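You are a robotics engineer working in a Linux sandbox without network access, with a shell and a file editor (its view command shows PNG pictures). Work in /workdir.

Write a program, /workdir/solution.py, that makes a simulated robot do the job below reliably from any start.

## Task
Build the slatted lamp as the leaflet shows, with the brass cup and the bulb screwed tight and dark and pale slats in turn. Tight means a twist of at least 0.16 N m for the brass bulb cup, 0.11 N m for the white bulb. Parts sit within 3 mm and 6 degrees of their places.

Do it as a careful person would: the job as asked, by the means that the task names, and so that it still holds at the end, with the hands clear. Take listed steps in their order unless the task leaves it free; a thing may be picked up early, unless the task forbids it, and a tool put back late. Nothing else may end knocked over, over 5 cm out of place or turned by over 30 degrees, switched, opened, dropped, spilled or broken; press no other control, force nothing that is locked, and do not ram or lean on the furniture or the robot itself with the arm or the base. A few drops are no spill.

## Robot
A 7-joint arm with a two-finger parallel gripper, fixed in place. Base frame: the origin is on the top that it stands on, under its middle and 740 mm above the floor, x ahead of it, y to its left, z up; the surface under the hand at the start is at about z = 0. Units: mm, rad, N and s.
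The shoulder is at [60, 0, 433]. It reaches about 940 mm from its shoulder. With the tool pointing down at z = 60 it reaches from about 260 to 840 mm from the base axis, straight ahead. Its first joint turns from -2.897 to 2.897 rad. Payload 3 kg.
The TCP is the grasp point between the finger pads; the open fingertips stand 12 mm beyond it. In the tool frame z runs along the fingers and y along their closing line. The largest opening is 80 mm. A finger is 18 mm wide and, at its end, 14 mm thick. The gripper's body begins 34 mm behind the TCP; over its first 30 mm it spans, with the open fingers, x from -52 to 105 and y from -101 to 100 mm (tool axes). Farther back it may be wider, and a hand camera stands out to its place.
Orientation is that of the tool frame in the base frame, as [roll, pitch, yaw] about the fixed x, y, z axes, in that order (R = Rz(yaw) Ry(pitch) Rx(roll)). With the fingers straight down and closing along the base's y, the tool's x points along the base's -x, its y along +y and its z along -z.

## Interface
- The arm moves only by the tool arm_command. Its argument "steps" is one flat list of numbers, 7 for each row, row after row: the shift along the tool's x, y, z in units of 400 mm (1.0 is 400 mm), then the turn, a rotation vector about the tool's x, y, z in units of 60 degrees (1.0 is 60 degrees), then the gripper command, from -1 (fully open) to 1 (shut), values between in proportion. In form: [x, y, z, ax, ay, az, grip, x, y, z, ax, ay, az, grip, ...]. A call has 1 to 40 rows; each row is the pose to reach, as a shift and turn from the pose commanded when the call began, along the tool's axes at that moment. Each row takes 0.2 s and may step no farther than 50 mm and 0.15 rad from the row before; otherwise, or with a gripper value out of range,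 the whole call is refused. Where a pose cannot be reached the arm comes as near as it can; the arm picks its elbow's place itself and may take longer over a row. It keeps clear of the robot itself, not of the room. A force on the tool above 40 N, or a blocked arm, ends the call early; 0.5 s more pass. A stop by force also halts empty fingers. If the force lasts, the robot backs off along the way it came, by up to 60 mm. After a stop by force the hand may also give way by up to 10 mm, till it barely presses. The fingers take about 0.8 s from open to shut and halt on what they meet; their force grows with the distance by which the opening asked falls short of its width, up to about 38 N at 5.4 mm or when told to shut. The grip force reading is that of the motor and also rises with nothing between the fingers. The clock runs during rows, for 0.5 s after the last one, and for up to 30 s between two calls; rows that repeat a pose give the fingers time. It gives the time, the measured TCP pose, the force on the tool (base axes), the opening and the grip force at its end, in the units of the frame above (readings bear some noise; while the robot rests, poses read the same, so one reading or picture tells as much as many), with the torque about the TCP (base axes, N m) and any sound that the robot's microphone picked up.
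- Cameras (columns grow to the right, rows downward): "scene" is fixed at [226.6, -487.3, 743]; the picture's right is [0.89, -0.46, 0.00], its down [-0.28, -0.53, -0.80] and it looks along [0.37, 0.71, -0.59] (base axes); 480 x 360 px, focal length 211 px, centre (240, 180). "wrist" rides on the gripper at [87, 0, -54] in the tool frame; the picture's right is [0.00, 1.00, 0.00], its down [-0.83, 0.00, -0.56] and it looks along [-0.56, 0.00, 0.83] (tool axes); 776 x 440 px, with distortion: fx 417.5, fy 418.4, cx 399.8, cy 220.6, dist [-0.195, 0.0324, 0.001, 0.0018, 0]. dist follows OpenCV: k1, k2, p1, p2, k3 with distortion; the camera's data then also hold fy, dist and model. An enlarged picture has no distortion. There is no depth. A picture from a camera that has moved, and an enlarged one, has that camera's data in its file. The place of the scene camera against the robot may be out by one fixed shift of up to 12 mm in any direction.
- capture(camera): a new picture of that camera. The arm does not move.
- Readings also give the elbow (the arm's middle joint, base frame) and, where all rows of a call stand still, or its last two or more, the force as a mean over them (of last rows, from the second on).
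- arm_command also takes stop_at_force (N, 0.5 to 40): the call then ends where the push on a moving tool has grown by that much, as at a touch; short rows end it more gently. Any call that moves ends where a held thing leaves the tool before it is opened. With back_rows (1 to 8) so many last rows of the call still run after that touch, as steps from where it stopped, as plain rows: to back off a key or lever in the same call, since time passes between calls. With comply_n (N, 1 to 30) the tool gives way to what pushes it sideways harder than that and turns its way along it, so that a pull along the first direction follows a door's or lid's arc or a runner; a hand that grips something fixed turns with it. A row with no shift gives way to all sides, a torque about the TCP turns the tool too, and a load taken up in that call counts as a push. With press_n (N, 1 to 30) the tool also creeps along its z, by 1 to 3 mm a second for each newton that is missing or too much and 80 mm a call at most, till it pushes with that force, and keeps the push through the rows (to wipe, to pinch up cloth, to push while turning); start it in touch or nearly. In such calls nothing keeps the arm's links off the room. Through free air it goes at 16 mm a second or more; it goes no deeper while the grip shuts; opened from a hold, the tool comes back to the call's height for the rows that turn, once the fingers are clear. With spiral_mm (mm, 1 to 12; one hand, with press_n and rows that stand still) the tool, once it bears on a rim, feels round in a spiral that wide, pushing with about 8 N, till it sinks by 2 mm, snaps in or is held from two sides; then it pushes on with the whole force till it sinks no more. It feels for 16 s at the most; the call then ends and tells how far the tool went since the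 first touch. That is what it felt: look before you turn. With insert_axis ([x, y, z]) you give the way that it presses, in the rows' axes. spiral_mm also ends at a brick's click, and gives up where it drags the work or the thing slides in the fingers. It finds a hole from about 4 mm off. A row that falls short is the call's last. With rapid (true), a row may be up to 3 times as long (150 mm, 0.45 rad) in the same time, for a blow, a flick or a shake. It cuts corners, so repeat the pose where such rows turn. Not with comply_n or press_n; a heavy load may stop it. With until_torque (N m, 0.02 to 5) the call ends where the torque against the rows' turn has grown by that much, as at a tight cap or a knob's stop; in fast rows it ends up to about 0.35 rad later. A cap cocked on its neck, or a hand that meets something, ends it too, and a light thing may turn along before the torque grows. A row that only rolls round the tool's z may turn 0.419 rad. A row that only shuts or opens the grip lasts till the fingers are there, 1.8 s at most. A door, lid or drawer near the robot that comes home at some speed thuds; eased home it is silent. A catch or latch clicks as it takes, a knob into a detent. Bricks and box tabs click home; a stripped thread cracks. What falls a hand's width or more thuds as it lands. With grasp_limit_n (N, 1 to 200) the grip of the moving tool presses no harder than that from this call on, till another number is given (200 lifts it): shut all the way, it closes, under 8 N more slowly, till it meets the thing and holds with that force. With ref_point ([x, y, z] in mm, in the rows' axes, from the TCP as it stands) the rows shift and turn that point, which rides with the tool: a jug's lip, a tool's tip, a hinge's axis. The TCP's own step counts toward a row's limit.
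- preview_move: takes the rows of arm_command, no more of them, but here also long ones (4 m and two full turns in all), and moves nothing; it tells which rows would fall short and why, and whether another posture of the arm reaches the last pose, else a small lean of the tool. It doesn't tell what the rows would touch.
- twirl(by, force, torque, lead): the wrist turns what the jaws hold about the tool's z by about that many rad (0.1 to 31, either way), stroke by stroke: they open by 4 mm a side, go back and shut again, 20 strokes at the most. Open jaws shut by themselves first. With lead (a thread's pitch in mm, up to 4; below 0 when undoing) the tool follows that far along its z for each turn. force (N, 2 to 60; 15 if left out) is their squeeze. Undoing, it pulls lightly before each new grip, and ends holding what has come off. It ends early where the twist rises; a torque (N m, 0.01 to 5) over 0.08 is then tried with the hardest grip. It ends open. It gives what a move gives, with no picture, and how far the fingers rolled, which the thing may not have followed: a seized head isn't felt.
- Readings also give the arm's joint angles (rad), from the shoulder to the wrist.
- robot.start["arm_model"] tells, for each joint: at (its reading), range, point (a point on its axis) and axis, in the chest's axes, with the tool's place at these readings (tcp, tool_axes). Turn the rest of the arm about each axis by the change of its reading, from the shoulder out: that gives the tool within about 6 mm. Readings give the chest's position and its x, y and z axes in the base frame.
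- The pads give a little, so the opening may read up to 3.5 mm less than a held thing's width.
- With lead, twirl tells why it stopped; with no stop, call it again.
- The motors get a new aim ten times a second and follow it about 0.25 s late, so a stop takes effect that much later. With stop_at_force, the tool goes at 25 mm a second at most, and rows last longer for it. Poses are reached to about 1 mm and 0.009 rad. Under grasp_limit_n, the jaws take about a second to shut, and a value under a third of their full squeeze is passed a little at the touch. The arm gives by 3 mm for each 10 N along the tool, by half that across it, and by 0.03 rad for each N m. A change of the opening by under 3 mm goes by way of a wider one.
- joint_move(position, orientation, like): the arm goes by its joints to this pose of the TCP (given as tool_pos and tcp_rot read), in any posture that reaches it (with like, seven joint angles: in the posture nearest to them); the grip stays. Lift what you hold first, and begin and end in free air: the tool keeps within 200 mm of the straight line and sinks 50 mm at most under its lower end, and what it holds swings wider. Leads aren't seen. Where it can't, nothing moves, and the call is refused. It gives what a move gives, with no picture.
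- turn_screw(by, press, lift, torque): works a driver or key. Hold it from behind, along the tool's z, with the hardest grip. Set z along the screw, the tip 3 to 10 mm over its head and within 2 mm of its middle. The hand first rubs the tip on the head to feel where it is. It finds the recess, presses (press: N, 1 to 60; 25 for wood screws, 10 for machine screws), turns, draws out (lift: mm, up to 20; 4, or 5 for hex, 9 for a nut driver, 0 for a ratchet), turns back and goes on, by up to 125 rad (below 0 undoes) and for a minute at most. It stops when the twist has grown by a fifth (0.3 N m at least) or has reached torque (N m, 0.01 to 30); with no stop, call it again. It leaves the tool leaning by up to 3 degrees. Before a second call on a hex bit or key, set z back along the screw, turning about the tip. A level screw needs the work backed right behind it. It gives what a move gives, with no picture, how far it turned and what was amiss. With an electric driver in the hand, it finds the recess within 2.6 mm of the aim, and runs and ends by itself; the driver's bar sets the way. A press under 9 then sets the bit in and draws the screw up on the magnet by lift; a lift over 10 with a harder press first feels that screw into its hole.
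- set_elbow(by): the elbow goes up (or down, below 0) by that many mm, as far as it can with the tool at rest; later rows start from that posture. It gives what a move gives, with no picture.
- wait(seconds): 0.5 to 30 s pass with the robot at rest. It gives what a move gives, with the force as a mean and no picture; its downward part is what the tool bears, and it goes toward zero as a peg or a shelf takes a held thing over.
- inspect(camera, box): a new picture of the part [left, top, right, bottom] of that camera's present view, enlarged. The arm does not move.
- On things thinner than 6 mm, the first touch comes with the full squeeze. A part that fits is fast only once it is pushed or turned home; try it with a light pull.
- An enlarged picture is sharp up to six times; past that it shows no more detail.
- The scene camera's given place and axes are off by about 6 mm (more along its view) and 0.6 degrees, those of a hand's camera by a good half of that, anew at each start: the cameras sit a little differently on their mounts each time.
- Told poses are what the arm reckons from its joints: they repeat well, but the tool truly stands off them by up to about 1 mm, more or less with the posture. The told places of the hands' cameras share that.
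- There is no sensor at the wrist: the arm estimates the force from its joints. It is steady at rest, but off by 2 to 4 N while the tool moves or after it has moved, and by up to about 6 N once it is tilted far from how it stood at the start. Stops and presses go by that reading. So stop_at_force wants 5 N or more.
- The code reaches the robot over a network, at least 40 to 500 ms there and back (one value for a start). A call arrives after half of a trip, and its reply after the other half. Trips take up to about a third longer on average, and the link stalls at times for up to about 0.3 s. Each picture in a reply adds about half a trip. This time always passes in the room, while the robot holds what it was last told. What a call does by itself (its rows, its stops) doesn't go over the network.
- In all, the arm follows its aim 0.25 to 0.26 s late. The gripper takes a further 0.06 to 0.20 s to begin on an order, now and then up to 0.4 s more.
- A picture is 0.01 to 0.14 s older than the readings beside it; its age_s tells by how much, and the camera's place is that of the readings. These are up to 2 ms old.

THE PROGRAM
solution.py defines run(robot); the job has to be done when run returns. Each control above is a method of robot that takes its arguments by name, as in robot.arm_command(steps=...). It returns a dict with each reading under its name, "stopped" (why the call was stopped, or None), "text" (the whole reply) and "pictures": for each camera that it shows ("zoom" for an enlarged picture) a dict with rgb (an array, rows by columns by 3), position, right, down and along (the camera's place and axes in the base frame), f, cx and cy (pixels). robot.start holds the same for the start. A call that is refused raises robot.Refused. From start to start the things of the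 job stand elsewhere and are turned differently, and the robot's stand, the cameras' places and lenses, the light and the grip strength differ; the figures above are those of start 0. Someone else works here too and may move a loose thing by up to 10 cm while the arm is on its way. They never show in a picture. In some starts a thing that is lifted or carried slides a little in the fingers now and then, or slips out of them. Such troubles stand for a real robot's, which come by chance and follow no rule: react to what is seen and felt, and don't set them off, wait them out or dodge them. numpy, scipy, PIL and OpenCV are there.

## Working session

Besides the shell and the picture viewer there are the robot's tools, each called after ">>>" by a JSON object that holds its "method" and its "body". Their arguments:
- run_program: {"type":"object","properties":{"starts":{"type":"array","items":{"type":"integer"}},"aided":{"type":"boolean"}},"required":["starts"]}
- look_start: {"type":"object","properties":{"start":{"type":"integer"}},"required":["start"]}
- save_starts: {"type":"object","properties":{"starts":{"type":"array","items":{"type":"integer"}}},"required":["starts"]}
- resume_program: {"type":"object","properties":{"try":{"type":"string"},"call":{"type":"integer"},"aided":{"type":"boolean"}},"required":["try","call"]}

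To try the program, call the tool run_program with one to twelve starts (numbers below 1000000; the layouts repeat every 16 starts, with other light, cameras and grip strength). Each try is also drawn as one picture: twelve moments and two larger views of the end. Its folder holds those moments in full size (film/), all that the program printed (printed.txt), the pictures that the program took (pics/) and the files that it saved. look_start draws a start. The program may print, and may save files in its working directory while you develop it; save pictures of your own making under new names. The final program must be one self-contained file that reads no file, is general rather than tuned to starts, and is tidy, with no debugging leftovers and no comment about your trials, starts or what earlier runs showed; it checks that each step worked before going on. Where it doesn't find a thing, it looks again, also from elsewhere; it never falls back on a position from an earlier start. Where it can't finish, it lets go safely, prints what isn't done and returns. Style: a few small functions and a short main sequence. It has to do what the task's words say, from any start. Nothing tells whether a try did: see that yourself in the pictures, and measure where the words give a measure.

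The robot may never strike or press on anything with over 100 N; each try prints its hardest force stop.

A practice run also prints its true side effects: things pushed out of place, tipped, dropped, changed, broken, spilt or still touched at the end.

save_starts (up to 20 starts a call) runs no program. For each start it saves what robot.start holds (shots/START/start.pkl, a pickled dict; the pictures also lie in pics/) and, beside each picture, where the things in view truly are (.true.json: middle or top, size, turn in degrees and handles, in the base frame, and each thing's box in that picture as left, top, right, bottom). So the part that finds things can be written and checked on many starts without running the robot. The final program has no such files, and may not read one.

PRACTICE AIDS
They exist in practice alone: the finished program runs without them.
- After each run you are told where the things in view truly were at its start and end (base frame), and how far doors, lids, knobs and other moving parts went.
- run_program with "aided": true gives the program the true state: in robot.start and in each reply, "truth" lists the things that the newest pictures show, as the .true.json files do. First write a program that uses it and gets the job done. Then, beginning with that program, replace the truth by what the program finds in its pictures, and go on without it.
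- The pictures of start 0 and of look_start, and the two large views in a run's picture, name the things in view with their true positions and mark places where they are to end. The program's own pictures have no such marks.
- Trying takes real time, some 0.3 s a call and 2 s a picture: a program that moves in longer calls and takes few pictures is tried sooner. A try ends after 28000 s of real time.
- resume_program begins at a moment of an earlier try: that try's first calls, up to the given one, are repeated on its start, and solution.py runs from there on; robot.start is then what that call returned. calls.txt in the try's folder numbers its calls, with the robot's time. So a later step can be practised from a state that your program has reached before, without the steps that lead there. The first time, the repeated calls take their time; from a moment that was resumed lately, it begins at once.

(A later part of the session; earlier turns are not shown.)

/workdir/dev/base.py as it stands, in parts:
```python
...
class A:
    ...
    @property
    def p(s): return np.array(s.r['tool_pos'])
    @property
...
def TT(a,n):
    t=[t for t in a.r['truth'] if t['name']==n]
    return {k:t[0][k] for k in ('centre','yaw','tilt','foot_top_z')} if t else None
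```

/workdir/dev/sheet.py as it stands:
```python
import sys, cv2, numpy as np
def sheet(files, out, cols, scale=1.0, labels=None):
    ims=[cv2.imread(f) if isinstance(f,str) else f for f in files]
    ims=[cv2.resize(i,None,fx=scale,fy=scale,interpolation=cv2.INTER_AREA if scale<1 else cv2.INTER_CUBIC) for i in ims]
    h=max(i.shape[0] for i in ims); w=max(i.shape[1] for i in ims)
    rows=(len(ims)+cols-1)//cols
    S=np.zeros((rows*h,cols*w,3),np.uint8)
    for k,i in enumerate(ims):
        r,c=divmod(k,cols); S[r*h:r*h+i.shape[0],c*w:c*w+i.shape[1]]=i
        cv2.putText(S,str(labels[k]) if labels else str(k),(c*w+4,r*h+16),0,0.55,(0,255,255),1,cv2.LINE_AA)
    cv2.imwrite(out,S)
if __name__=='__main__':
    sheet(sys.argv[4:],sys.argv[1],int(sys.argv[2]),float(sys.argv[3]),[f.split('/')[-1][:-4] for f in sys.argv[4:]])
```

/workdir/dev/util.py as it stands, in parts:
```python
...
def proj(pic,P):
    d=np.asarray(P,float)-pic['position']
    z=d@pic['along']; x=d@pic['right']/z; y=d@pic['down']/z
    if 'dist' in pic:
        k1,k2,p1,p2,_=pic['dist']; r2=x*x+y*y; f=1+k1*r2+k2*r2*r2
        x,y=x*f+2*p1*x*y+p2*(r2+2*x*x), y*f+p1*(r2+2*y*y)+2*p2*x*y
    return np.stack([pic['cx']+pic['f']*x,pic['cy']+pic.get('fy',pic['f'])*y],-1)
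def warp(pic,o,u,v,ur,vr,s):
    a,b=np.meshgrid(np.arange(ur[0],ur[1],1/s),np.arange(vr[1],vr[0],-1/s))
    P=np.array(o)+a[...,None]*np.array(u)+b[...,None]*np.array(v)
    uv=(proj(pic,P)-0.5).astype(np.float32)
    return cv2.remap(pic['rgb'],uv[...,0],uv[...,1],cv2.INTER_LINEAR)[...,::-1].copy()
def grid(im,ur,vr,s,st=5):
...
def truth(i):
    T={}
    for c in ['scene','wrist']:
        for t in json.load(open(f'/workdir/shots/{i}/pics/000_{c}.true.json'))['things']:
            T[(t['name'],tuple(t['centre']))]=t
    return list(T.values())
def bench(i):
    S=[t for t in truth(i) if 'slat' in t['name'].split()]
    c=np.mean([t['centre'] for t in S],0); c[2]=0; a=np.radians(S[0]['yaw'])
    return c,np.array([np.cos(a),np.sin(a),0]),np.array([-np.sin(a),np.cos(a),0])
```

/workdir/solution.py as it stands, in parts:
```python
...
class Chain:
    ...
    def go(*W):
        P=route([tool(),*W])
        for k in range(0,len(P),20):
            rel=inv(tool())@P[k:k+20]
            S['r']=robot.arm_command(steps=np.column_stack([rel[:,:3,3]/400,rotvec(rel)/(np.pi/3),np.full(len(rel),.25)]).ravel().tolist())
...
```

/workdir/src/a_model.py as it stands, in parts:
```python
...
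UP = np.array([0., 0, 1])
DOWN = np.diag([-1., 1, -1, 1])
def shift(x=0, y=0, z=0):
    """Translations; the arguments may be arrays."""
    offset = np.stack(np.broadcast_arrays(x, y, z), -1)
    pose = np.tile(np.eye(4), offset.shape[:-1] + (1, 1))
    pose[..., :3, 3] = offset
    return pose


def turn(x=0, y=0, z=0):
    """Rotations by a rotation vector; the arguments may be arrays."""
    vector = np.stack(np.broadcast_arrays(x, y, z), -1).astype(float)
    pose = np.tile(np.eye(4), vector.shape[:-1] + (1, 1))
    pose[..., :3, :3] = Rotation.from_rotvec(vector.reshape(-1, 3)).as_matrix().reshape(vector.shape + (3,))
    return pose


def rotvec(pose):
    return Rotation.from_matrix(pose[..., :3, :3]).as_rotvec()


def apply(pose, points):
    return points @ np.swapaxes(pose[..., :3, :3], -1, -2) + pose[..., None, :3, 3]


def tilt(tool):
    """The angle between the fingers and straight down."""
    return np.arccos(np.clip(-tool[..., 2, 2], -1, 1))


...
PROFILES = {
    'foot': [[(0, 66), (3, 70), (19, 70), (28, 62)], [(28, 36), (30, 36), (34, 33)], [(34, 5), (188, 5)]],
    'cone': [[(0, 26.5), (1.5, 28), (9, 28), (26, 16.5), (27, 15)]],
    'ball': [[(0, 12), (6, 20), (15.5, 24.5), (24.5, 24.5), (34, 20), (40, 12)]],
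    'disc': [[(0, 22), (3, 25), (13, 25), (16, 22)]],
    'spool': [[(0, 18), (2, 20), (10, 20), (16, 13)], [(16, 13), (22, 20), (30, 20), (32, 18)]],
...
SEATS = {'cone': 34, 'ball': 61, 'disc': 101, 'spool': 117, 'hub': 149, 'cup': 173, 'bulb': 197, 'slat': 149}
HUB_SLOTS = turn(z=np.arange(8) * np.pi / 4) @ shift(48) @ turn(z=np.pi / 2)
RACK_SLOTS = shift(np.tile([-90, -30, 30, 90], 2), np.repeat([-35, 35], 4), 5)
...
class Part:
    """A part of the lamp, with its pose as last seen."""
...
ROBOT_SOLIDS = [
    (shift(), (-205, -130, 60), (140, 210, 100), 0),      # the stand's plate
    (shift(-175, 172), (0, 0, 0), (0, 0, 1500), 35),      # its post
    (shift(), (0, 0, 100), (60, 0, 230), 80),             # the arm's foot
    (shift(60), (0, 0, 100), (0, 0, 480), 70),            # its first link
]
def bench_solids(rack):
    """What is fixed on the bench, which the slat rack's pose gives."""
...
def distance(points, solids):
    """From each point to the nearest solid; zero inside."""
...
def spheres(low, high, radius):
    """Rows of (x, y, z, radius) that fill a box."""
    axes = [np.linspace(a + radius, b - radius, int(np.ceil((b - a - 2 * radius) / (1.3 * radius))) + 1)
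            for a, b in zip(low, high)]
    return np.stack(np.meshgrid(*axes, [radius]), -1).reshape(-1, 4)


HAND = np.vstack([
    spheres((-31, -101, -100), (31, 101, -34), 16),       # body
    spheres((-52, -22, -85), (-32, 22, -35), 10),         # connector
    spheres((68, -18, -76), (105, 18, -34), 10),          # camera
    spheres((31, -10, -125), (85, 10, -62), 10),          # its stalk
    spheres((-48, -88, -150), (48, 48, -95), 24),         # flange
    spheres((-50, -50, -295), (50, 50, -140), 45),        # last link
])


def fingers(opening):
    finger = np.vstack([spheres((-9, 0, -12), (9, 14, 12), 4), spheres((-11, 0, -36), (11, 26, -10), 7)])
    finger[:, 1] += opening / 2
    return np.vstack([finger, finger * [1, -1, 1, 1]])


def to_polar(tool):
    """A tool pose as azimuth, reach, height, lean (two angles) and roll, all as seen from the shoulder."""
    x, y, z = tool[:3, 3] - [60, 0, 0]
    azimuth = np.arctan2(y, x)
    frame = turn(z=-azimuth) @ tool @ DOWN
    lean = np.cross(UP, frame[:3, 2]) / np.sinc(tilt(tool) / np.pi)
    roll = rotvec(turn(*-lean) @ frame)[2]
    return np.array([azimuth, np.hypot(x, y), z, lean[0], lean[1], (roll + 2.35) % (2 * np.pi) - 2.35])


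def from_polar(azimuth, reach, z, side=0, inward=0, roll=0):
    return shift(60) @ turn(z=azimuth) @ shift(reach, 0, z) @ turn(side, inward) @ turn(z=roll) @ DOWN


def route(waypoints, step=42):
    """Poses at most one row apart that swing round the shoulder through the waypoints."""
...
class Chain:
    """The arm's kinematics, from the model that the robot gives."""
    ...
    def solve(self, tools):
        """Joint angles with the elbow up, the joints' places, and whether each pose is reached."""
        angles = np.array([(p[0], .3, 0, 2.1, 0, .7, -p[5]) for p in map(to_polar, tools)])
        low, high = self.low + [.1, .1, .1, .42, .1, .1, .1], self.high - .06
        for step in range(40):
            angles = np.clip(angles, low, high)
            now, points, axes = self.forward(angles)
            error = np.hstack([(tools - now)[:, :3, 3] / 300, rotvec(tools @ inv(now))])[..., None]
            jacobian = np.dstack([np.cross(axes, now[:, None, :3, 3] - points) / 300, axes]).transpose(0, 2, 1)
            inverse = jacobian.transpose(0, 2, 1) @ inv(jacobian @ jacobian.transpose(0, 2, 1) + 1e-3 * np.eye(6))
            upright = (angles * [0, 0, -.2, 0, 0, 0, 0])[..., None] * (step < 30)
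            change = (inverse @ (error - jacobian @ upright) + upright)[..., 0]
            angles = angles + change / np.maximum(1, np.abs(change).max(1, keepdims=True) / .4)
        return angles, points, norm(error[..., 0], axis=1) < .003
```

View /workdir/dev/s.png

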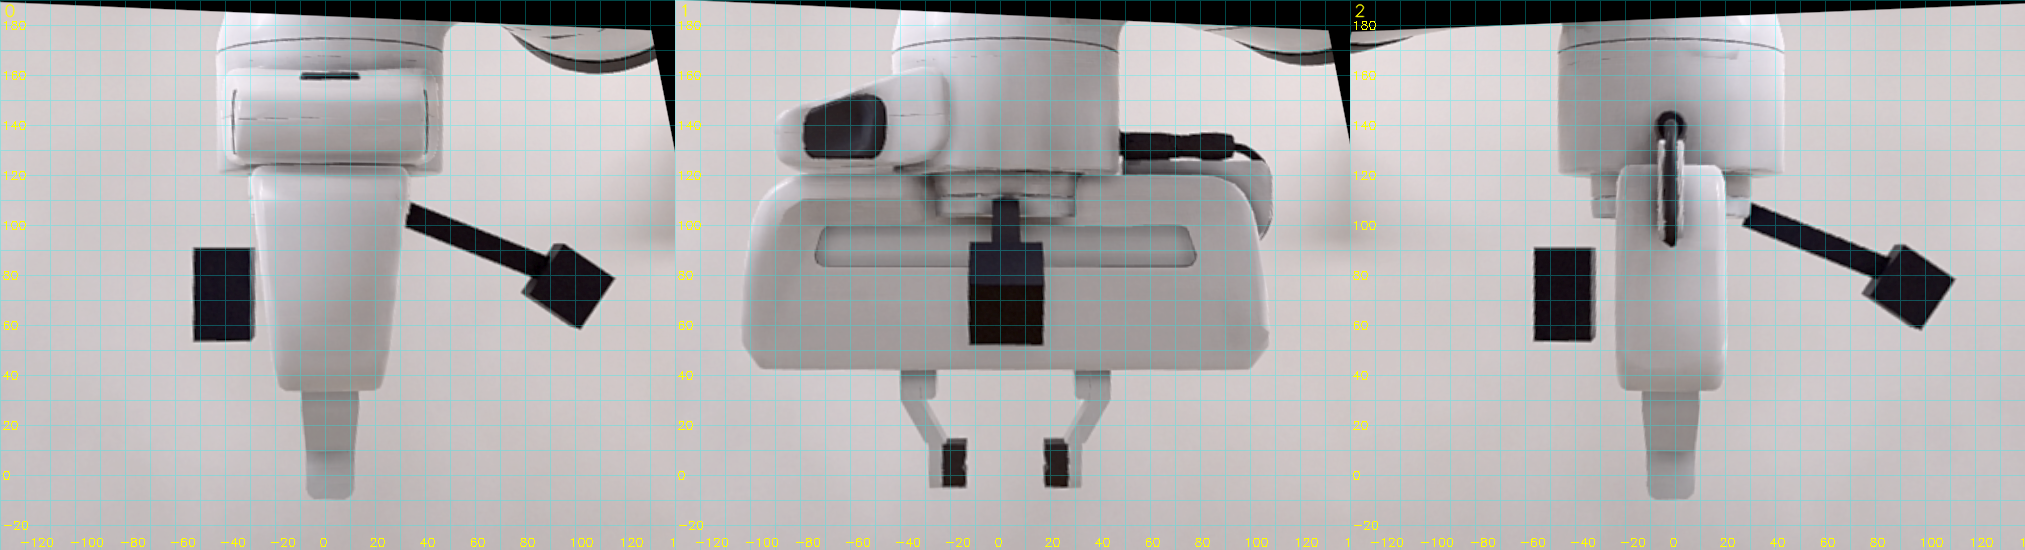

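```bash
cd /workdir/src && python3 - <<'EOF'
s=open('a_model.py').read()
a=s.index('HAND = np.vstack(['); b=s.index('def to_polar')
s=s[:a]+'''HAND = np.vstack([
    spheres((-23, -103, -116), (23, 103, -35), 12),       # body
    spheres((-54, -22, -87), (-31, 22, -47), 8),          # connector
    spheres((74, -17, -89), (113, 17, -51), 12),          # camera
    spheres((25, -8, -108), (85, 8, -78), 8),             # its stalk
    spheres((-46, -94, -162), (46, 106, -105), 26),       # flange
    spheres((-52, -52, -295), (52, 52, -140), 50),        # last link
])


def fingers(opening):
    finger = np.vstack([spheres((-10, 0, -12), (10, 14, 12), 5), spheres((-11, 7, -38), (11, 26, -12), 8)])
    finger[:, 1] += opening / 2
    return np.vstack([finger, finger * [1, -1, 1, 1]])


'''+s[b:]
s=s.replace("low, high = self.low + [.1, .1, .1, .42, .1, .1, .1], self.high - .06","# The elbow joint may pass its limit a little: there the robot swings its elbow aside instead.\n        low, high = self.low + [.1, .1, .1, .42, .1, .06, .1], self.high + [-.1, -.1, -.1, .075, -.1, -.1, -.1]")
open('a_model.py','w').write(s)
EOF
cat > c_arm.py <<'EOF'
# ---------------------------------------------------------------- moving

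class Mishap(Exception):
    """A step did not work out."""


def raised(tool, height):
    """The pose above tool at that height, leaning inward where the arm would have to fold too far."""
    azimuth, reach, z, side, inward, roll = to_polar(tool)
    if height > z + 1 and reach < 335:
        inward = max(inward, min((335 - reach) / 250, .7))
    return from_polar(azimuth, reach, max(height, z), side, inward, roll)


class Arm:
    """Moves the hand among known solids."""

    def __init__(self, robot):
        self.robot, self.reply, self.chain = robot, robot.start, Chain(robot.start)
        self.opening = robot.start['width']   # as asked for; zero while gripping
        self.held, self.hold = None, None     # the part in the hand, and its pose in the tool frame

    @property
    def tool(self):
        pose = shift(*self.reply['tool_pos'])
        pose[:3, :3] = Rotation.from_euler('xyz', self.reply['tcp_rot']).as_matrix()
        return pose

    def rows(self, poses):
        moves = inv(self.tool) @ poses
        grip = np.full(len(moves), np.clip(1 - self.opening / 40, -1, 1))
        return np.column_stack([moves[:, :3, 3] / 400, rotvec(moves) / (np.pi / 3), grip]).ravel().tolist()

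    def command(self, poses, **options):
        self.reply = self.robot.arm_command(steps=self.rows(poses), **options)
        if self.held:
            self.held.pose = self.tool @ self.hold
            if self.reply['width'] < self.held_width - 4.5:
                part, self.held = self.held, None
                raise Mishap(f'the {part.name} has left the fingers')

    def move(self, *waypoints, **options):
        """Goes through the waypoints; tells whether it got to the last one without a stop."""
        poses = route([self.tool, *waypoints])
        for start in range(0, len(poses), 20):
            self.command(poses[start:start + 20], **options)
            if self.reply['stopped'] or 'out of reach' in self.reply['text']:
                return False
        return True

    def grip(self, opening):
        self.opening = opening
        self.command(self.tool[None])
        return self.reply['width']

    def reaches(self, waypoints):
        steps = self.rows(route([self.tool, *waypoints], step=130)[:40])
        return 'short' not in self.robot.preview_move(steps=steps)['text']

    def costs(self, tools, opening, solids, spared=(), load=None):
        """How awkward each tool pose is; infinite where it is out of reach or touches something.

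        The fingers and the load's points (in the tool frame) may touch the spared solids and the table.
        """
        angles, joints, reached = self.chain.solve(tools)
        forearm = joints[:, 4, None] + np.linspace(0, .6, 4)[:, None] * (joints[:, 3] - joints[:, 4])[:, None]
        body, tips = apply(tools, HAND[:, :3]), fingers(opening)
        gaps = [distance(forearm, solids) - 72, body[..., 2] - HAND[:, 3],
                distance(body, [*solids, *spared]) - HAND[:, 3], distance(apply(tools, tips[:, :3]), solids) - tips[:, 3]]
        if load is not None:
            gaps.append(distance(apply(tools, load), solids))
        gap = np.hstack(gaps).min(1)
        strain = 30 * np.maximum(angles[:, 3] - 2.9, 0) + 8 * np.maximum(.8 - angles[:, 3], 0)
        strain += np.maximum(np.abs(angles[:, 6] + .6) - 1.5, 0) + np.abs(angles[:, 4])
        return np.where(reached & (gap > 2), strain + (np.maximum(25 - gap, 0) / 8) ** 2, np.inf)

    def way(self, goal, solids, lowest=0):
        """Waypoints up, across at no less than the lowest height, and down to goal; None if all are blocked."""
        start, ways = self.tool, []
        for rise in (0, 50, 110, 180, 280):
            height = max(start[2, 3], goal[2, 3], lowest) + rise
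            ends = [raised(start, height), raised(goal, height)]
            middle = (to_polar(ends[0]) + to_polar(ends[1])) / 2
            ways.append([*ends, goal])
            ways.append([ends[0], from_polar(middle[0], 420, height, roll=middle[5]), ends[1], goal])
        routes = [route([start, *way], step=25) for way in ways]
        load = apply(self.hold, self.held.points) if self.held else None
        costs = self.costs(np.concatenate(routes), self.reply['width'], solids, load=load) + .3
        totals = [part.sum() for part in np.split(costs, np.cumsum([len(poses) for poses in routes])[:-1])]
        return ways[np.argmin(totals)] if np.isfinite(min(totals)) else None

    def travel(self, goal, solids, lowest=0, then=()):
        """Goes to goal through free air, if there is a way and the poses after it are in reach too."""
        self.raise_elbow()
        way = self.way(goal, solids, lowest)
        if way is None or not self.reaches([*way, *then]):
            return False
        if not self.move(*way):
            raise Mishap('the arm was stopped on its way')
        return True

    def raise_elbow(self):
        angles, joints, reached = self.chain.solve(self.tool[None])
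        sag = joints[0, 3, 2] - self.reply['elbow'][2]
        if reached[0] and angles[0, 3] < 2.95 and sag > 15:
            self.reply = self.robot.set_elbow(by=float(sag))

EOF
cat > d_job.py <<'EOF'
# ---------------------------------------------------------------- the job

LEANS = np.radians([0, 8, -8, 16, -16, 24, -24, 32, -32, 40, -40, 48, -48])
ROUND = turn(z=np.arange(24) * np.pi / 12)
HOVER = 45


class Job:
    """The workplace as last seen, and the steps of the work."""

    def __init__(self, robot):
        self.robot, self.arm, self.rack = robot, Arm(robot), None
        self.part = {kind: Part(kind) for kind in PROFILES}
        self.foot, self.slats = self.part['foot'], []
        self.foot.mounted, self.foot.seat = True, shift()

    @property
    def parts(self):
        return [part for part in [*self.part.values(), *self.slats] if part.pose is not None]

    def core(self):
        """The lamp so far, without its slats."""
        return [part for part in self.part.values() if part.mounted]

    def solids(self, *but):
        parts = [part for part in self.parts if part not in but and part is not self.arm.held]
        fixed = ROBOT_SOLIDS + (bench_solids(self.rack) if self.rack is not None else [])
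        return fixed + [solid for part in parts for solid in part.solids()]

    def set_lamp(self, pose):
        for part in self.parts:
            if part.mounted:
                part.pose = pose @ part.seat

    # ---- where a part can be held, and where it can go

    def grasps(self, part):
        """Tool poses that hold part, the poses to come from, the widths held and the costs, best first."""
        upright = part.pose[2, 2] > .9
        sides = ROUND[::6] if part.kind == 'slat' else ROUND
        closing = (part.pose @ sides)[:, :3, 1]
        widths = np.where(np.arange(len(sides)) % 2 & (part.kind == 'slat'), 30, part.width)
        level = np.abs(closing[:, 2]) < .14
        yaws, leans = np.meshgrid(np.arctan2(-closing[level, 0], closing[level, 1]), LEANS)
        yaws, leans, widths = yaws.ravel(), leans.ravel(), np.tile(widths[level], len(LEANS))
        x, y, z = (part.pose @ shift(z=part.hold))[:3, 3]
        floor = 13.5 if part.kind == 'hub' and upright else 1.5
        z = np.maximum(z - 4 * (widths != part.width), floor + 12 * np.cos(leans) + 9 * np.abs(np.sin(leans)))
        tools = shift(x, y, z) @ turn(z=yaws) @ turn(y=leans) @ DOWN
        hovers = shift(z=HOVER) @ tools if part.kind in ('slat', 'foot') else tools @ shift(z=-HOVER)
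        costs = 6 * np.abs(leans) + 3 * (widths != part.width)
        for width in set(widths):
            some = widths == width
            costs[some] += self.reach_costs(tools[some], hovers[some], width + 16, [part])
        order = np.argsort(costs)[:np.isfinite(costs).sum()]
        return tools[order], hovers[order], widths[order], costs[order]

    def reach_costs(self, tools, hovers, opening, touched):
        """The cost of each short move from a hover to a tool pose, where the fingers may touch those parts."""
        spared = [solid for part in touched if part is not self.arm.held for solid in part.solids()]
        costs = self.arm.costs(np.concatenate([tools, hovers]), opening, self.solids(*touched), spared)
        return costs.reshape(2, -1).mean(0)

    def seats(self, part):
        """The poses at which part is let go on the lamp, and how far above them it clears the lamp's top."""
        if part.kind == 'slat':
            hub = self.part['hub']
            slots = hub.pose @ HUB_SLOTS[int('maple' in part.name)::2]
            return self.vacant(slots), 20
        height = {'cup': 178, 'bulb': 205}.get(part.kind, max(SEATS[part.kind], 160 - part.hold))
        top = max(other.pose[2, 3] + other.height for other in self.core())
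        return shift(*self.foot.pose[:2, 3], height) @ ROUND, top + 12 - height

    def vacant(self, slots):
        """Both ways round for each slot that holds no slat."""
        taken = np.array([slat.pose[:3, 3] for slat in self.slats if slat is not self.arm.held])
        slots = slots[norm(slots[:, None, :3, 3] - taken, axis=2).min(1) > 15]
        return np.concatenate([slots, slots @ turn(z=np.pi)])

    def place_costs(self, part, goals, rise, holds, widths):
        """For each hold (row) and goal (column), the cost of putting part there."""
        tools = (goals[None] @ inv(holds)[:, None]).reshape(-1, 4, 4)
        widths, costs = np.repeat(widths, len(goals)), np.zeros(len(tools))
        pose, part.pose = part.pose, None
        for width in set(widths):
            some = widths == width
            costs[some] = self.reach_costs(tools[some], shift(z=rise) @ tools[some], width + 8,
                                           [other for other in self.core() if other is not part])
        part.pose = pose
        return (costs + 3 * tilt(tools)).reshape(len(holds), -1)

    def options(self, part, goals, rise):
        """The grasps (cost, tool, hover, width) with which part can be put at one of the goals, best first."""
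        tools, hovers, widths, costs = (values[:12] for values in self.grasps(part))
        if not len(tools) or not len(goals):
            return []
        costs = costs + self.place_costs(part, goals, rise, inv(tools) @ part.pose, widths).min(1)
        return [(costs[i], tools[i], hovers[i], widths[i]) for i in np.argsort(costs) if np.isfinite(costs[i])]

    def resting_places(self, part):
        """Poses to put part down at, from which it can be taken to the lamp."""
        pose, places = part.pose, []
        for place in self.vacant(self.rack @ RACK_SLOTS):
            part.pose = place
            options = self.options(part, *self.seats(part))
            if options:
                places.append((options[0][0], place))
        part.pose = pose
        return np.array([place for cost, place in places if cost < min(cost for cost, _ in places) + 5])

    # ---- picking and placing

    def pick(self, part, goals, rise):
        """Takes part with a grasp that suits one of the goals; False if there is none."""
        arm = self.arm
        for _, tool, hover, width in self.options(part, goals, rise):
            arm.grip(min(width + 16, 80))
            if arm.travel(hover, self.solids(), lowest=hover[2, 3] + 40, then=[tool, hover, raised(hover, 240)]):
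                break
        else:
            return False
        before = part.pose
        self.look_at(part)
        change = shift(*(part.pose - before)[:3, 3])
        if norm(change[:3, 3]) > 8:
            raise Mishap(f'the {part.name} has moved')
        tool, hover = change @ tool, change @ hover
        arm.move(hover)
        if not arm.move(tool, stop_at_force=10):
            arm.move(hover)
            raise Mishap(f'the fingers met something on the way to the {part.name}')
        if not -4 < arm.grip(0) - width < 2:
            arm.grip(min(width + 16, 80))
            arm.move(hover)
            raise Mishap(f'the fingers did not close on the {part.name}')
        arm.held, arm.hold, arm.held_width = part, inv(arm.tool) @ part.pose, arm.reply['width']
        arm.move(shift(z=8) @ arm.tool, hover)
        self.look_in_hand()
        return True

    def bring(self, goals, rise, lowest=0):
        """Carries the held part to a pose that far above the handiest goal; returns that goal's index."""
        arm = self.arm
        costs = self.place_costs(arm.held, goals, rise, arm.hold[None], [arm.held_width])[0]
        tools = goals @ inv(arm.hold)
        costs = costs + .4 * np.abs([to_polar(tool)[5] - to_polar(arm.tool)[5] for tool in tools])
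        for index in np.argsort(costs)[:min(6, np.isfinite(costs).sum())]:
            above = shift(z=rise) @ tools[index]
            if arm.travel(above, self.solids(), lowest + tools[index, 2, 3] - goals[index, 2, 3], [tools[index]]):
                return index
        raise Mishap(f'there is no way to bring the {arm.held.name} to its place')

    def align(self, goal):
        """Moves the held part to goal, and trims the error that the first move leaves."""
        arm = self.arm
        for _ in range(3):
            arm.move(goal @ inv(arm.hold))
            if norm((arm.held.pose - goal)[:2, 3]) < .5:
                break

    def lower(self, goal):
        """Lowers the held part to goal, feeling for the hole if it lands on the rim."""
        arm = self.arm
        for attempt in range(3):
            arm.move(shift(z=goal[2, 3] - 1 - arm.held.pose[2, 3]) @ arm.tool, stop_at_force=10)
            print('   lower', attempt, round(arm.held.pose[2, 3] - goal[2, 3], 1), arm.reply['wrist_force'])  # DEV
            if arm.held.pose[2, 3] < goal[2, 3] + 2:
                return
            if attempt == 1:
                arm.command(arm.tool[None], press_n=12, spiral_mm=4, insert_axis=(-arm.tool[2, :3]).tolist())
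        arm.move(shift(z=25) @ arm.tool)
        raise Mishap(f'the {arm.held.name} does not go in')

    def release(self):
        arm = self.arm
        arm.held = None
        arm.grip(min(arm.held_width + (9 if arm.held_width < 12 else 12), 80))

    def put_down(self, places):
        arm = self.arm
        place = places[self.bring(places, 20)]
        self.look_in_hand()
        self.align(shift(z=18) @ place)
        self.lower(place)
        part = arm.held
        self.release()
        arm.move(shift(z=HOVER) @ arm.tool)
        part.pose = place
        self.set_lamp(self.foot.pose)
        self.look_at(part)

    # ---- the steps

    def fetch(self, parts):
        """Takes the handiest of the parts so that it can go on the lamp, by way of a resting place if need be."""
        best = [min([option[0] for option in self.options(part, *self.seats(part))] + [1e3]) for part in parts]
        for part in (parts[i] for i in np.argsort(best) if best[i] < 1e3):
            if self.pick(part, *self.seats(part)):
                return
        for part in parts:
            places = self.resting_places(part)
            if self.pick(part, places, 20):
                self.put_down(places)
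                if self.pick(part, *self.seats(part)):
                    return
        raise Mishap(f'the {parts[0].name} is out of reach')

    def insert(self):
        """Puts the held part on the lamp and lets go."""
        arm, part = self.arm, self.arm.held
        goals, rise = self.seats(part)
        top = max(other.pose[2, 3] + other.height for other in self.parts if other.mounted) + 12
        index = self.bring(goals, max(rise, top - goals[0, 2, 3]), top)
        self.look_at_lamp()
        self.look_in_hand()
        goal = self.seats(part)[0][index]
        self.align(shift(z=rise - 4) @ goal)
        if part.kind == 'slat':
            self.look_at_lamp()
            self.look_in_hand()
            goal = self.seats(part)[0][index]
            self.align(shift(z=rise - 4) @ goal)
        self.lower(goal)
        self.release()
        part.mounted, part.seat = True, inv(self.foot.pose) @ shift(z=SEATS[part.kind] - goal[2, 3]) @ goal
        part.pose = self.foot.pose @ part.seat
        return part

    def screw(self, part, torque, pitch):
        """Turns part home with the tool upright on the lamp's axis."""
        arm = self.arm
        azimuth, reach = to_polar(self.foot.pose @ DOWN)[:2]
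        height = {'cup': 178, 'bulb': 205}[part.kind] + part.hold
        if tilt(arm.tool) > .05:
            arm.move(shift(z=HOVER) @ arm.tool, from_polar(azimuth, reach, height + HOVER, roll=.6))
        arm.move(from_polar(azimuth, reach, height, roll=.6), stop_at_force=10)
        for _ in range(3):
            arm.reply = self.robot.twirl(by=25, force=20, torque=torque, lead=pitch)
            arm.opening = arm.reply['width']
            print('   twirl', arm.reply['stopped'], arm.reply.get('fingers rolled'), arm.reply.get('heard'), arm.reply['tool_pos'])  # DEV
            if 'twist' in (arm.reply['stopped'] or ''):
                return
        raise Mishap(f'the {part.name} does not come tight')

    def mount(self, parts):
        """Puts one of the parts in its place on the lamp, and checks that it sits there."""
        for _ in range(6):
            try:
                if not self.arm.held:
                    self.fetch([part for part in parts if not part.mounted])
                part = self.insert()
                if part.kind in ('cup', 'bulb'):
                    self.screw(part, *{'cup': (.25, 1.5), 'bulb': (.17, 2.8)}[part.kind])
                self.arm.move(shift(z=HOVER) @ self.arm.tool)
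                self.check_seat(part)
                return
            except Mishap as mishap:
                print(mishap)
                self.recover()
        raise Mishap(f'the {parts[0].name} could not be put in its place')

    def lamp_fits(self, site):
        """Whether the hand has room all round a lamp at site, and at the rack beside it."""
        solids = self.solids(self.foot)
        around = np.concatenate([site @ shift(z=z) @ ROUND[::3] @ DOWN for z in (210, 260, 400)])
        fine = np.isfinite(self.arm.costs(around, 50, solids)).reshape(3, -1)
        lamp = [(site, (0, 0, 0), (0, 0, 280), 65)]
        picks = self.rack @ RACK_SLOTS[:, None] @ shift(z=103) @ ROUND[::12] @ DOWN
        gaps = (distance(apply(picks, HAND[:, :3]), lamp) - HAND[:, 3]).min(2)
        return fine.sum(1).min() >= 7 and gaps.max(1).min() > 15 and 335 < norm(site[:2, 3] - [60, 0]) < 720

    def make_room(self):
        """Moves the foot to the nearest free place if the lamp can't be built where it stands."""
        if self.lamp_fits(self.foot.pose):
            return
        u, v = np.meshgrid(np.arange(-780, 300, 20), np.arange(-400, 200, 20))
        spots = (self.rack @ shift(u.ravel(), v.ravel()))[:, :3, 3]
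        room = np.minimum(distance(spots + 10 * UP, self.solids(self.foot)), distance(spots + 80 * UP, ROBOT_SOLIDS) - 80)
        spots = spots[room > 105]
        spots = spots[np.argsort(norm(spots - self.foot.pose[:3, 3], axis=1) - 2 * np.minimum(room[room > 105], 150))]
        site = next((shift(*spot) for spot in spots if self.lamp_fits(shift(*spot))), None)
        if site is None or not self.pick(self.foot, site @ ROUND, 20):
            raise Mishap('there is no room to build the lamp')
        self.put_down(site @ ROUND)


def run(robot):
    job = Job(robot)
    try:
        job.survey()
        job.make_room()
        for kind in ('cone', 'ball', 'disc', 'spool', 'hub', 'cup', 'bulb'):
            job.mount([job.part[kind]])
        for wood in ('walnut', 'maple'):
            for _ in range(4):
                job.mount([slat for slat in job.slats if wood in slat.name])
    except (Mishap, robot.Refused) as mishap:
        print('Not finished:', mishap)
    job.finish()
EOF
cat > /workdir/dev/fake.py <<'EOF'
# offline kinematic stand-in for the robot, for testing the planner
import sys,time,pickle,numpy as np
sys.path.insert(0,'/workdir/dev')
from util import truth,bench
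src=''.join(open(f'/workdir/src/{f}').read() for f in ('a_model.py','c_arm.py','d_job.py'))
import re
src=re.sub(r'.*# DEV\n','',src)
exec(src)
class Fake:
    class Refused(Exception): pass
    def __init__(s,i):
        s.start=pickle.load(open(f'/workdir/shots/{i}/start.pkl','rb')); s.r=dict(s.start); s.r['elbow']=[0,0,2000]; s.start['elbow']=[0,0,2000]; s.t=0; s.w=80
        s.T=shift(*s.start['tool_pos']); s.T[:3,:3]=Rotation.from_euler('xyz',s.start['tcp_rot']).as_matrix()
    def arm_command(s,steps,**k):
        R=np.array(steps).reshape(-1,7); r=R[-1]; s.T=s.T@shift(*r[:3]*400)@turn(*r[3:6]*np.pi/3); s.t+=.2*len(R)+.7
        w=(1-r[6])*40
        s.r=dict(s.r,tool_pos=s.T[:3,3].tolist(),tcp_rot=Rotation.from_matrix(s.T[:3,:3]).as_euler('xyz').tolist(),width=w if w>1 else s.w,text='',stopped=None)
        return s.r
    def preview_move(s,steps): return {'text':''}
    def twirl(s,**k): return dict(s.r,stopped='twist')
def survey(self):
    i=self.robot.i; c,u,v=bench(i); self.rack=shift(*c)@turn(z=np.arctan2(u[1],u[0]))
    for t in truth(i):
        w=t['name'].split(); P=shift(*t['centre'][:2],t['foot_top_z'][0])@turn(z=np.radians(t['yaw']))
        if w[-1]=='slat': p=Part('slat',t['name']); p.pose=P; self.slats.append(p)
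        else: self.part[w[-1]].pose=P
Job.survey=survey
for n in ('look_at','look_in_hand','look_at_lamp','check_seat','recover','finish'): setattr(Job,n,lambda *a:None)
opt=Job.options
def look_at(self,part): pass
pk=Job.pick
def pick(self,part,goals,rise):
    tr=self.arm.travel
    def travel(goal,solids,lowest=0,then=()):
        self.robot.w=self.arm.opening-16
        return tr(goal,solids,lowest,then)
    self.arm.travel=travel; r0=np.hypot(part.pose[0,3]-60,part.pose[1,3])
    ok=pk(self,part,goals,rise); del self.arm.travel
    t=np.degrees(tilt(self.arm.tool))
    self.robot.log.append(f"{part.name[:1] if part.kind=='slat' else part.kind}"+(f"[r{r0:.0f} t{t:.0f} w{self.robot.w:.0f}]" if t>1 or (part.kind=='slat' and self.robot.w>20) else '')+('' if ok else '!FAIL'))
    return ok
Job.pick=pick
pd=Job.put_down
def put_down(self,places):
    p=self.arm.held; a=p.pose[:2,3].copy(); pd(self,places); self.robot.log.append(f'->{a.round()}{p.pose[:2,3].round()}')
Job.put_down=put_down
for i in map(int,sys.argv[1:]):
    f=Fake(i); f.i=i; f.log=[]; t=time.time(); run(f); print(i,round(time.time()-t),round(f.t),' '.join(f.log),flush=True)
EOF
cd /workdir && (OMP_NUM_THREADS=1 timeout 560 python3 dev/fake.py 0 10 12 > /tmp/f1.txt 2>&1 & OMP_NUM_THREADS=1 timeout 560 python3 dev/fake.py 9 5 8 > /tmp/f2.txt 2>&1; wait; cat /tmp/f1.txt /tmp/f2.txt)
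```

```text
0 66 288 foot ->[337. 274.][339. 311.] cone[r820 t24 w56] ball disc spool hub[r824 t24 w32] cup[r443 t8 w30] bulb w w w w[r249 t16 w8] m m m m
the walnut slat is out of reach
the walnut slat is out of reach
the walnut slat is out of reach
the walnut slat is out of reach
the walnut slat is out of reach
the walnut slat is out of reach
Not finished: the walnut slat could not be put in its place
10 79 191 cone ball disc spool hub[r824 t24 w32] cup bulb w w w[r257 t8 w8] w[r166 t8 w8]!FAIL w[r166 t8 w8]!FAIL w[r166 t8 w8]!FAIL w[r166 t8 w8]!FAIL w[r166 t8 w8]!FAIL w[r166 t8 w8]!FAIL w[r166 t8 w8]!FAIL w[r166 t8 w8]!FAIL w[r166 t8 w8]!FAIL w[r166 t8 w8]!FAIL w[r166 t8 w8]!FAIL w[r166 t8 w8]!FAIL
the spool is out of reach
the spool is out of reach
the spool is out of reach
the spool is out of reach
the spool is out of reach
the spool is out of reach
Not finished: the spool could not be put in its place
12 33 60 foot ->[571. 189.][560. 170.] cone ball disc spool!FAIL spool!FAIL spool!FAIL spool!FAIL spool!FAIL spool!FAIL
9 70 324 foot ->[492. 471.][410. 520.] cone ball disc spool[r118 t48 w40] hub cup bulb w w w w m m m m
5 63 267 cone[r550 t8 w56] ball disc spool hub[r843 t32 w32] cup[r465 t8 w30] bulb[r590 t8 w44] w w w w m m m m
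8 67 286 foot[r305 t8 w10] ->[353. -85.][410.  -0.] cone ball disc spool[r759 t8 w40] hub[r792 t8 w32] cup[r800 t8 w30] bulb w w w w[r238 t16 w8] m m m[r300 t8 w8] m[r273 t8 w8]
```

```bash
cd /workdir && cat > dev/t.py <<'EOF'
import sys; sys.argv=sys.argv[:1]
exec(open('dev/fake.py').read())
np.set_printoptions(precision=2,suppress=True,linewidth=200)
def setup(i):
    f=Fake(i); f.i=i; f.log=[]; j=Job(f); j.survey(); return j
j=setup(12)
for p in j.part.values(): print(p.name,(inv(j.rack)@p.pose)[:2,3])
p=j.part['spool']
T,H,W,C=j.grasps(p); print(len(T)); 
for t,c in list(zip(T,C))[:8]: print(to_polar(t),c)
j=setup(10)
for s in j.slats:
    r=np.hypot(s.pose[0,3]-60,s.pose[1,3])
    if 'walnut' in s.name and r>170: s.pose=None
s=[s for s in j.slats if s.pose is not None and 'walnut' in s.name][0]
T,H,W,C=j.grasps(s); print(len(T)); 
for t,w,c in list(zip(T,W,C))[:18]: print(to_polar(t),w,c)
EOF
python3 dev/t.py
```

```text
foot [-209. -101.]
cone [-413. -149.]
ball [-341.  -35.]
disc [-254.   44.]
spool [-479.   48.]
hub [-546. -206.]
cup [-148. -225.]
bulb [-354.   69.]
0
1
[  0.5  165.6  108.    -0.49   0.27   1.07] 8 15.37412633660097
```

```bash
cd /workdir && cat > dev/t.py <<'EOF'
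from util import *
from sheet import sheet
ims=[]
for run,i in (('012_start28',12),('011_start18',2)):
    log=pickle.load(open(f'runs/{run}/log.pkl','rb')); c,u,v=bench(i)
    best=[]
    for tag,p,R,pic,tr in log:
        B=c-430*u+42*v; uv=proj(pic,B)
        if (B-pic['position'])@pic['along']>50 and 60<uv[0]<716 and 40<uv[1]<400: best.append((np.linalg.norm((B-pic['position'])[:2]),pic))
    best.sort(key=lambda x:x[0])
    for _,pic in best[:2]:
        ims.append(grid(warp(pic,c+[0,0,20],u,v,(-520,-370),(-20,130),3),(-520,-370),(-20,130),3,10))
    best=[]
    for tag,p,R,pic,tr in log:
        B=c-90*u-35*v+[0,0,100]; uv=proj(pic,B); d=B-pic['position']
        if d@pic['along']>50 and 40<uv[0]<736 and 30<uv[1]<410: best.append((-abs(d@v)/np.linalg.norm(d)**2,pic))
    best.sort(key=lambda x:x[0])
    for _,pic in best[:2]:
        ims.append(grid(warp(pic,c-35*v,u,[0,0,1],(-150,0),(-10,140),3),(-150,0),(-10,140),3,10))
sheet(ims,'dev/s.png',4,1)
EOF
python3 dev/t.py; ls runs/004_start2/pics runs/009_start2/pics | grep png | tr '\n' ' '
```

```text
000_scene.png 000_wrist.png 002_zoom.png 005_zoom.png 007_zoom.png 013_wrist.png 014_zoom.png 019_wrist.png 020_zoom.png 025_wrist.png 026_zoom.png 030_wrist.png 031_zoom.png 036_wrist.png 037_zoom.png 042_wrist.png 043_zoom.png 048_wrist.png 049_zoom.png 053_wrist.png 054_zoom.png 094_zoom.png 110_wrist.png 111_zoom.png 140_wrist.png 141_zoom.png 162_wrist.png 163_zoom.png 
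```

View /workdir/dev/s.png

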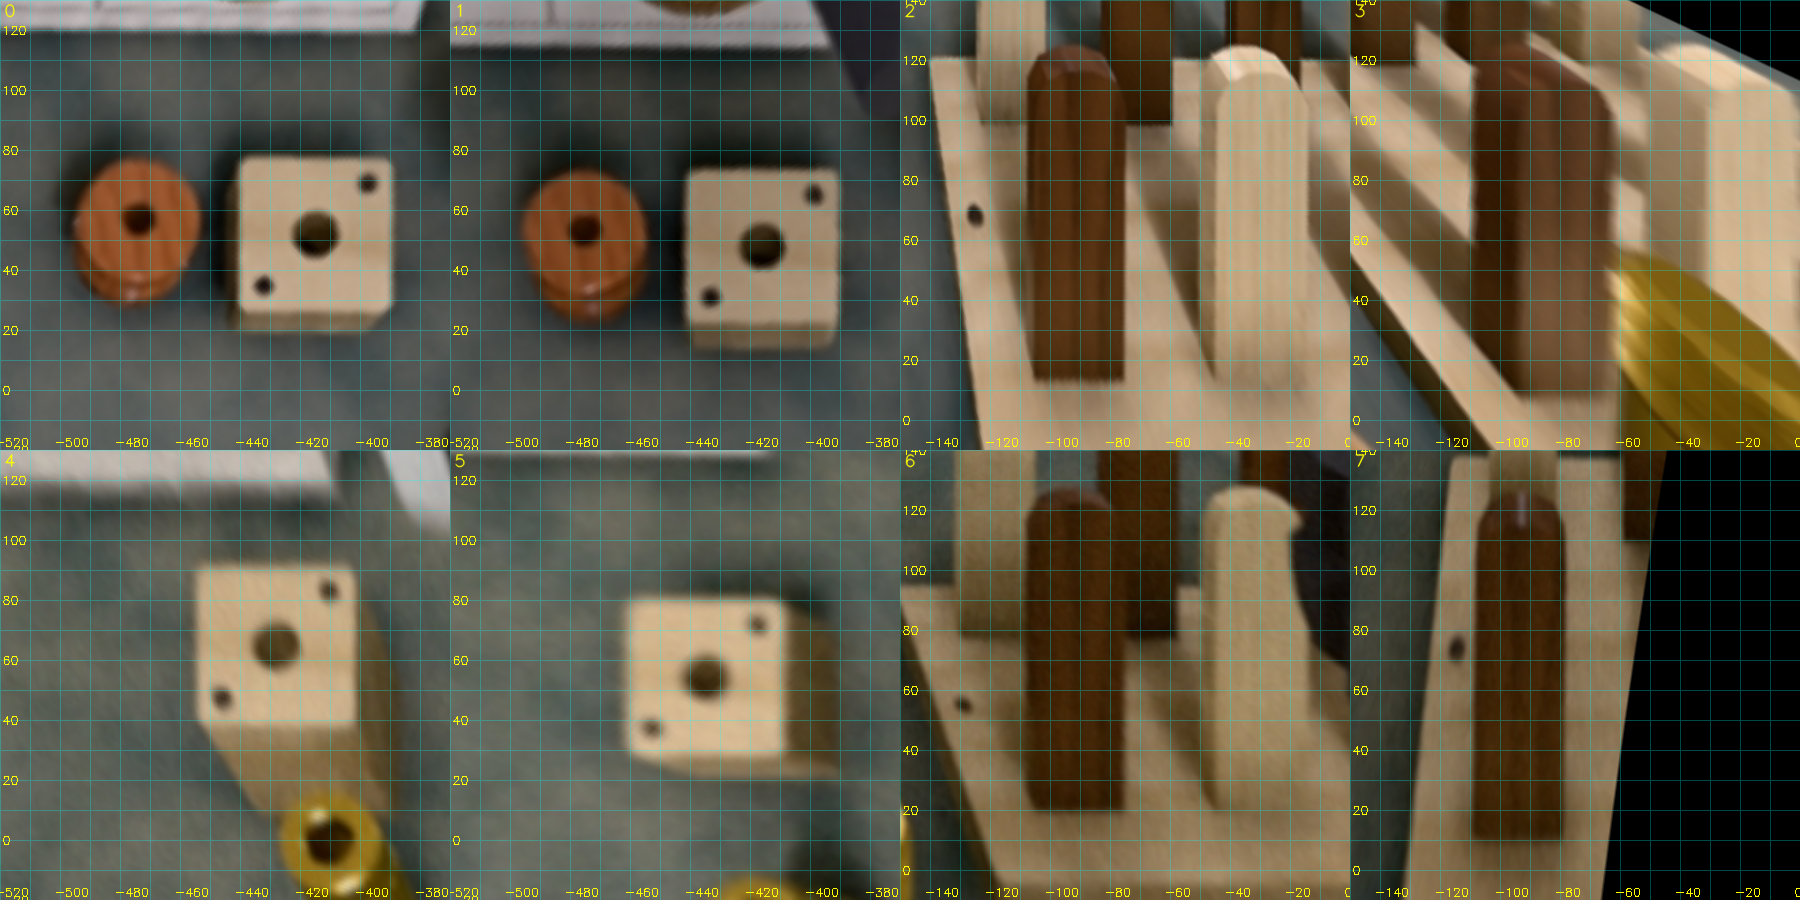

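```bash
cd /workdir && cat > dev/t.py <<'EOF'
from util import *
obs={12:[(-415,52),(-416,48)],2:[(-428,65),(-434.5,54)]}
A=np.zeros((3,3));b=np.zeros(3)
for run,i in (('012_start28',12),('011_start18',2)):
    log=pickle.load(open(f'runs/{run}/log.pkl','rb')); c,u,v=bench(i)
    best=[]
    for tag,p,R,pic,tr in log:
        B=c-430*u+42*v; uv=proj(pic,B)
        if (B-pic['position'])@pic['along']>50 and 60<uv[0]<716 and 40<uv[1]<400: best.append((np.linalg.norm((B-pic['position'])[:2]),pic))
    best.sort(key=lambda x:x[0])
    for (_,pic),o in zip(best[:2],obs[i]):
        e=pic['position']-c; e=np.array([e@u,e@v,e[2]]); d=np.array([*o,20])-e; d/=np.linalg.norm(d); M=np.eye(3)-np.outer(d,d); A+=M; b+=M@e; print(e,d)
print(np.linalg.solve(A,b))
EOF
python3 dev/t.py; python3 dev/sheet.py dev/s.png 3 0.8 runs/009_start2/pics/{094,111,141,163}_zoom.png runs/009_start2/pics/{110,162}_wrist.png
```

```text
[-528.4 -123.6  523.4] [ 0.21  0.32 -0.92]
[-446.1 -169.7  563.4] [ 0.05  0.37 -0.93]
[-227.9 -313.7  303.8] [-0.39  0.74 -0.55]
[ -31.8 -123.4  524.3] [-0.6   0.27 -0.75]
[-418.14   45.05   36.42]
```

View /workdir/dev/s.png

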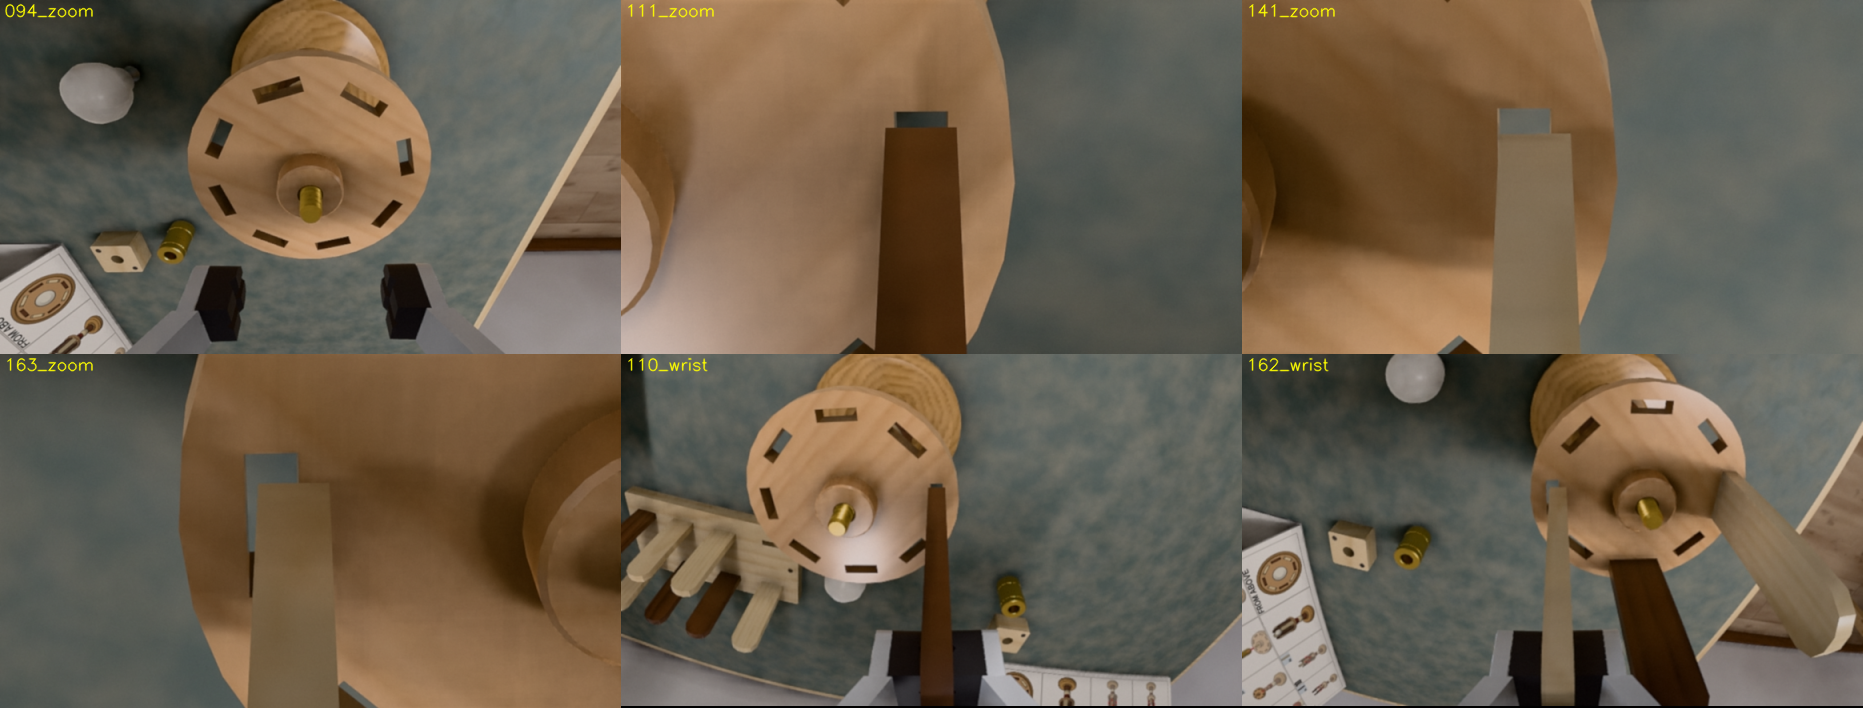

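```bash
cd /workdir && cat > dev/t.py <<'EOF'
from util import *
from sheet import sheet
ims=[];lab=[]
for run in sorted(glob.glob('runs/01[12]_start*/log.pkl')):
    i=int(run.split('start')[1].split('/')[0])%16
    log=pickle.load(open(run,'rb')); c,u,v=bench(i)
    best=[]
    for tag,p,R,pic,tr in log:
        B=c-470*u+150*v; uv=proj(pic,B); d=B-pic['position']
        if d@pic['along']>50 and 100<uv[0]<676 and 60<uv[1]<380: best.append((np.linalg.norm(d[:2]),pic))
    best.sort(key=lambda x:x[0])
    for _,pic in best[:1]:
        ims.append(grid(warp(pic,c,u,v,(-600,-330),(0,340),1.1),(-600,-330),(0,340),1.1,20)); lab.append(i)
sheet(ims[:12],'dev/s.png',6,1,lab)
EOF
python3 dev/t.py
```

```text
(no output)
```

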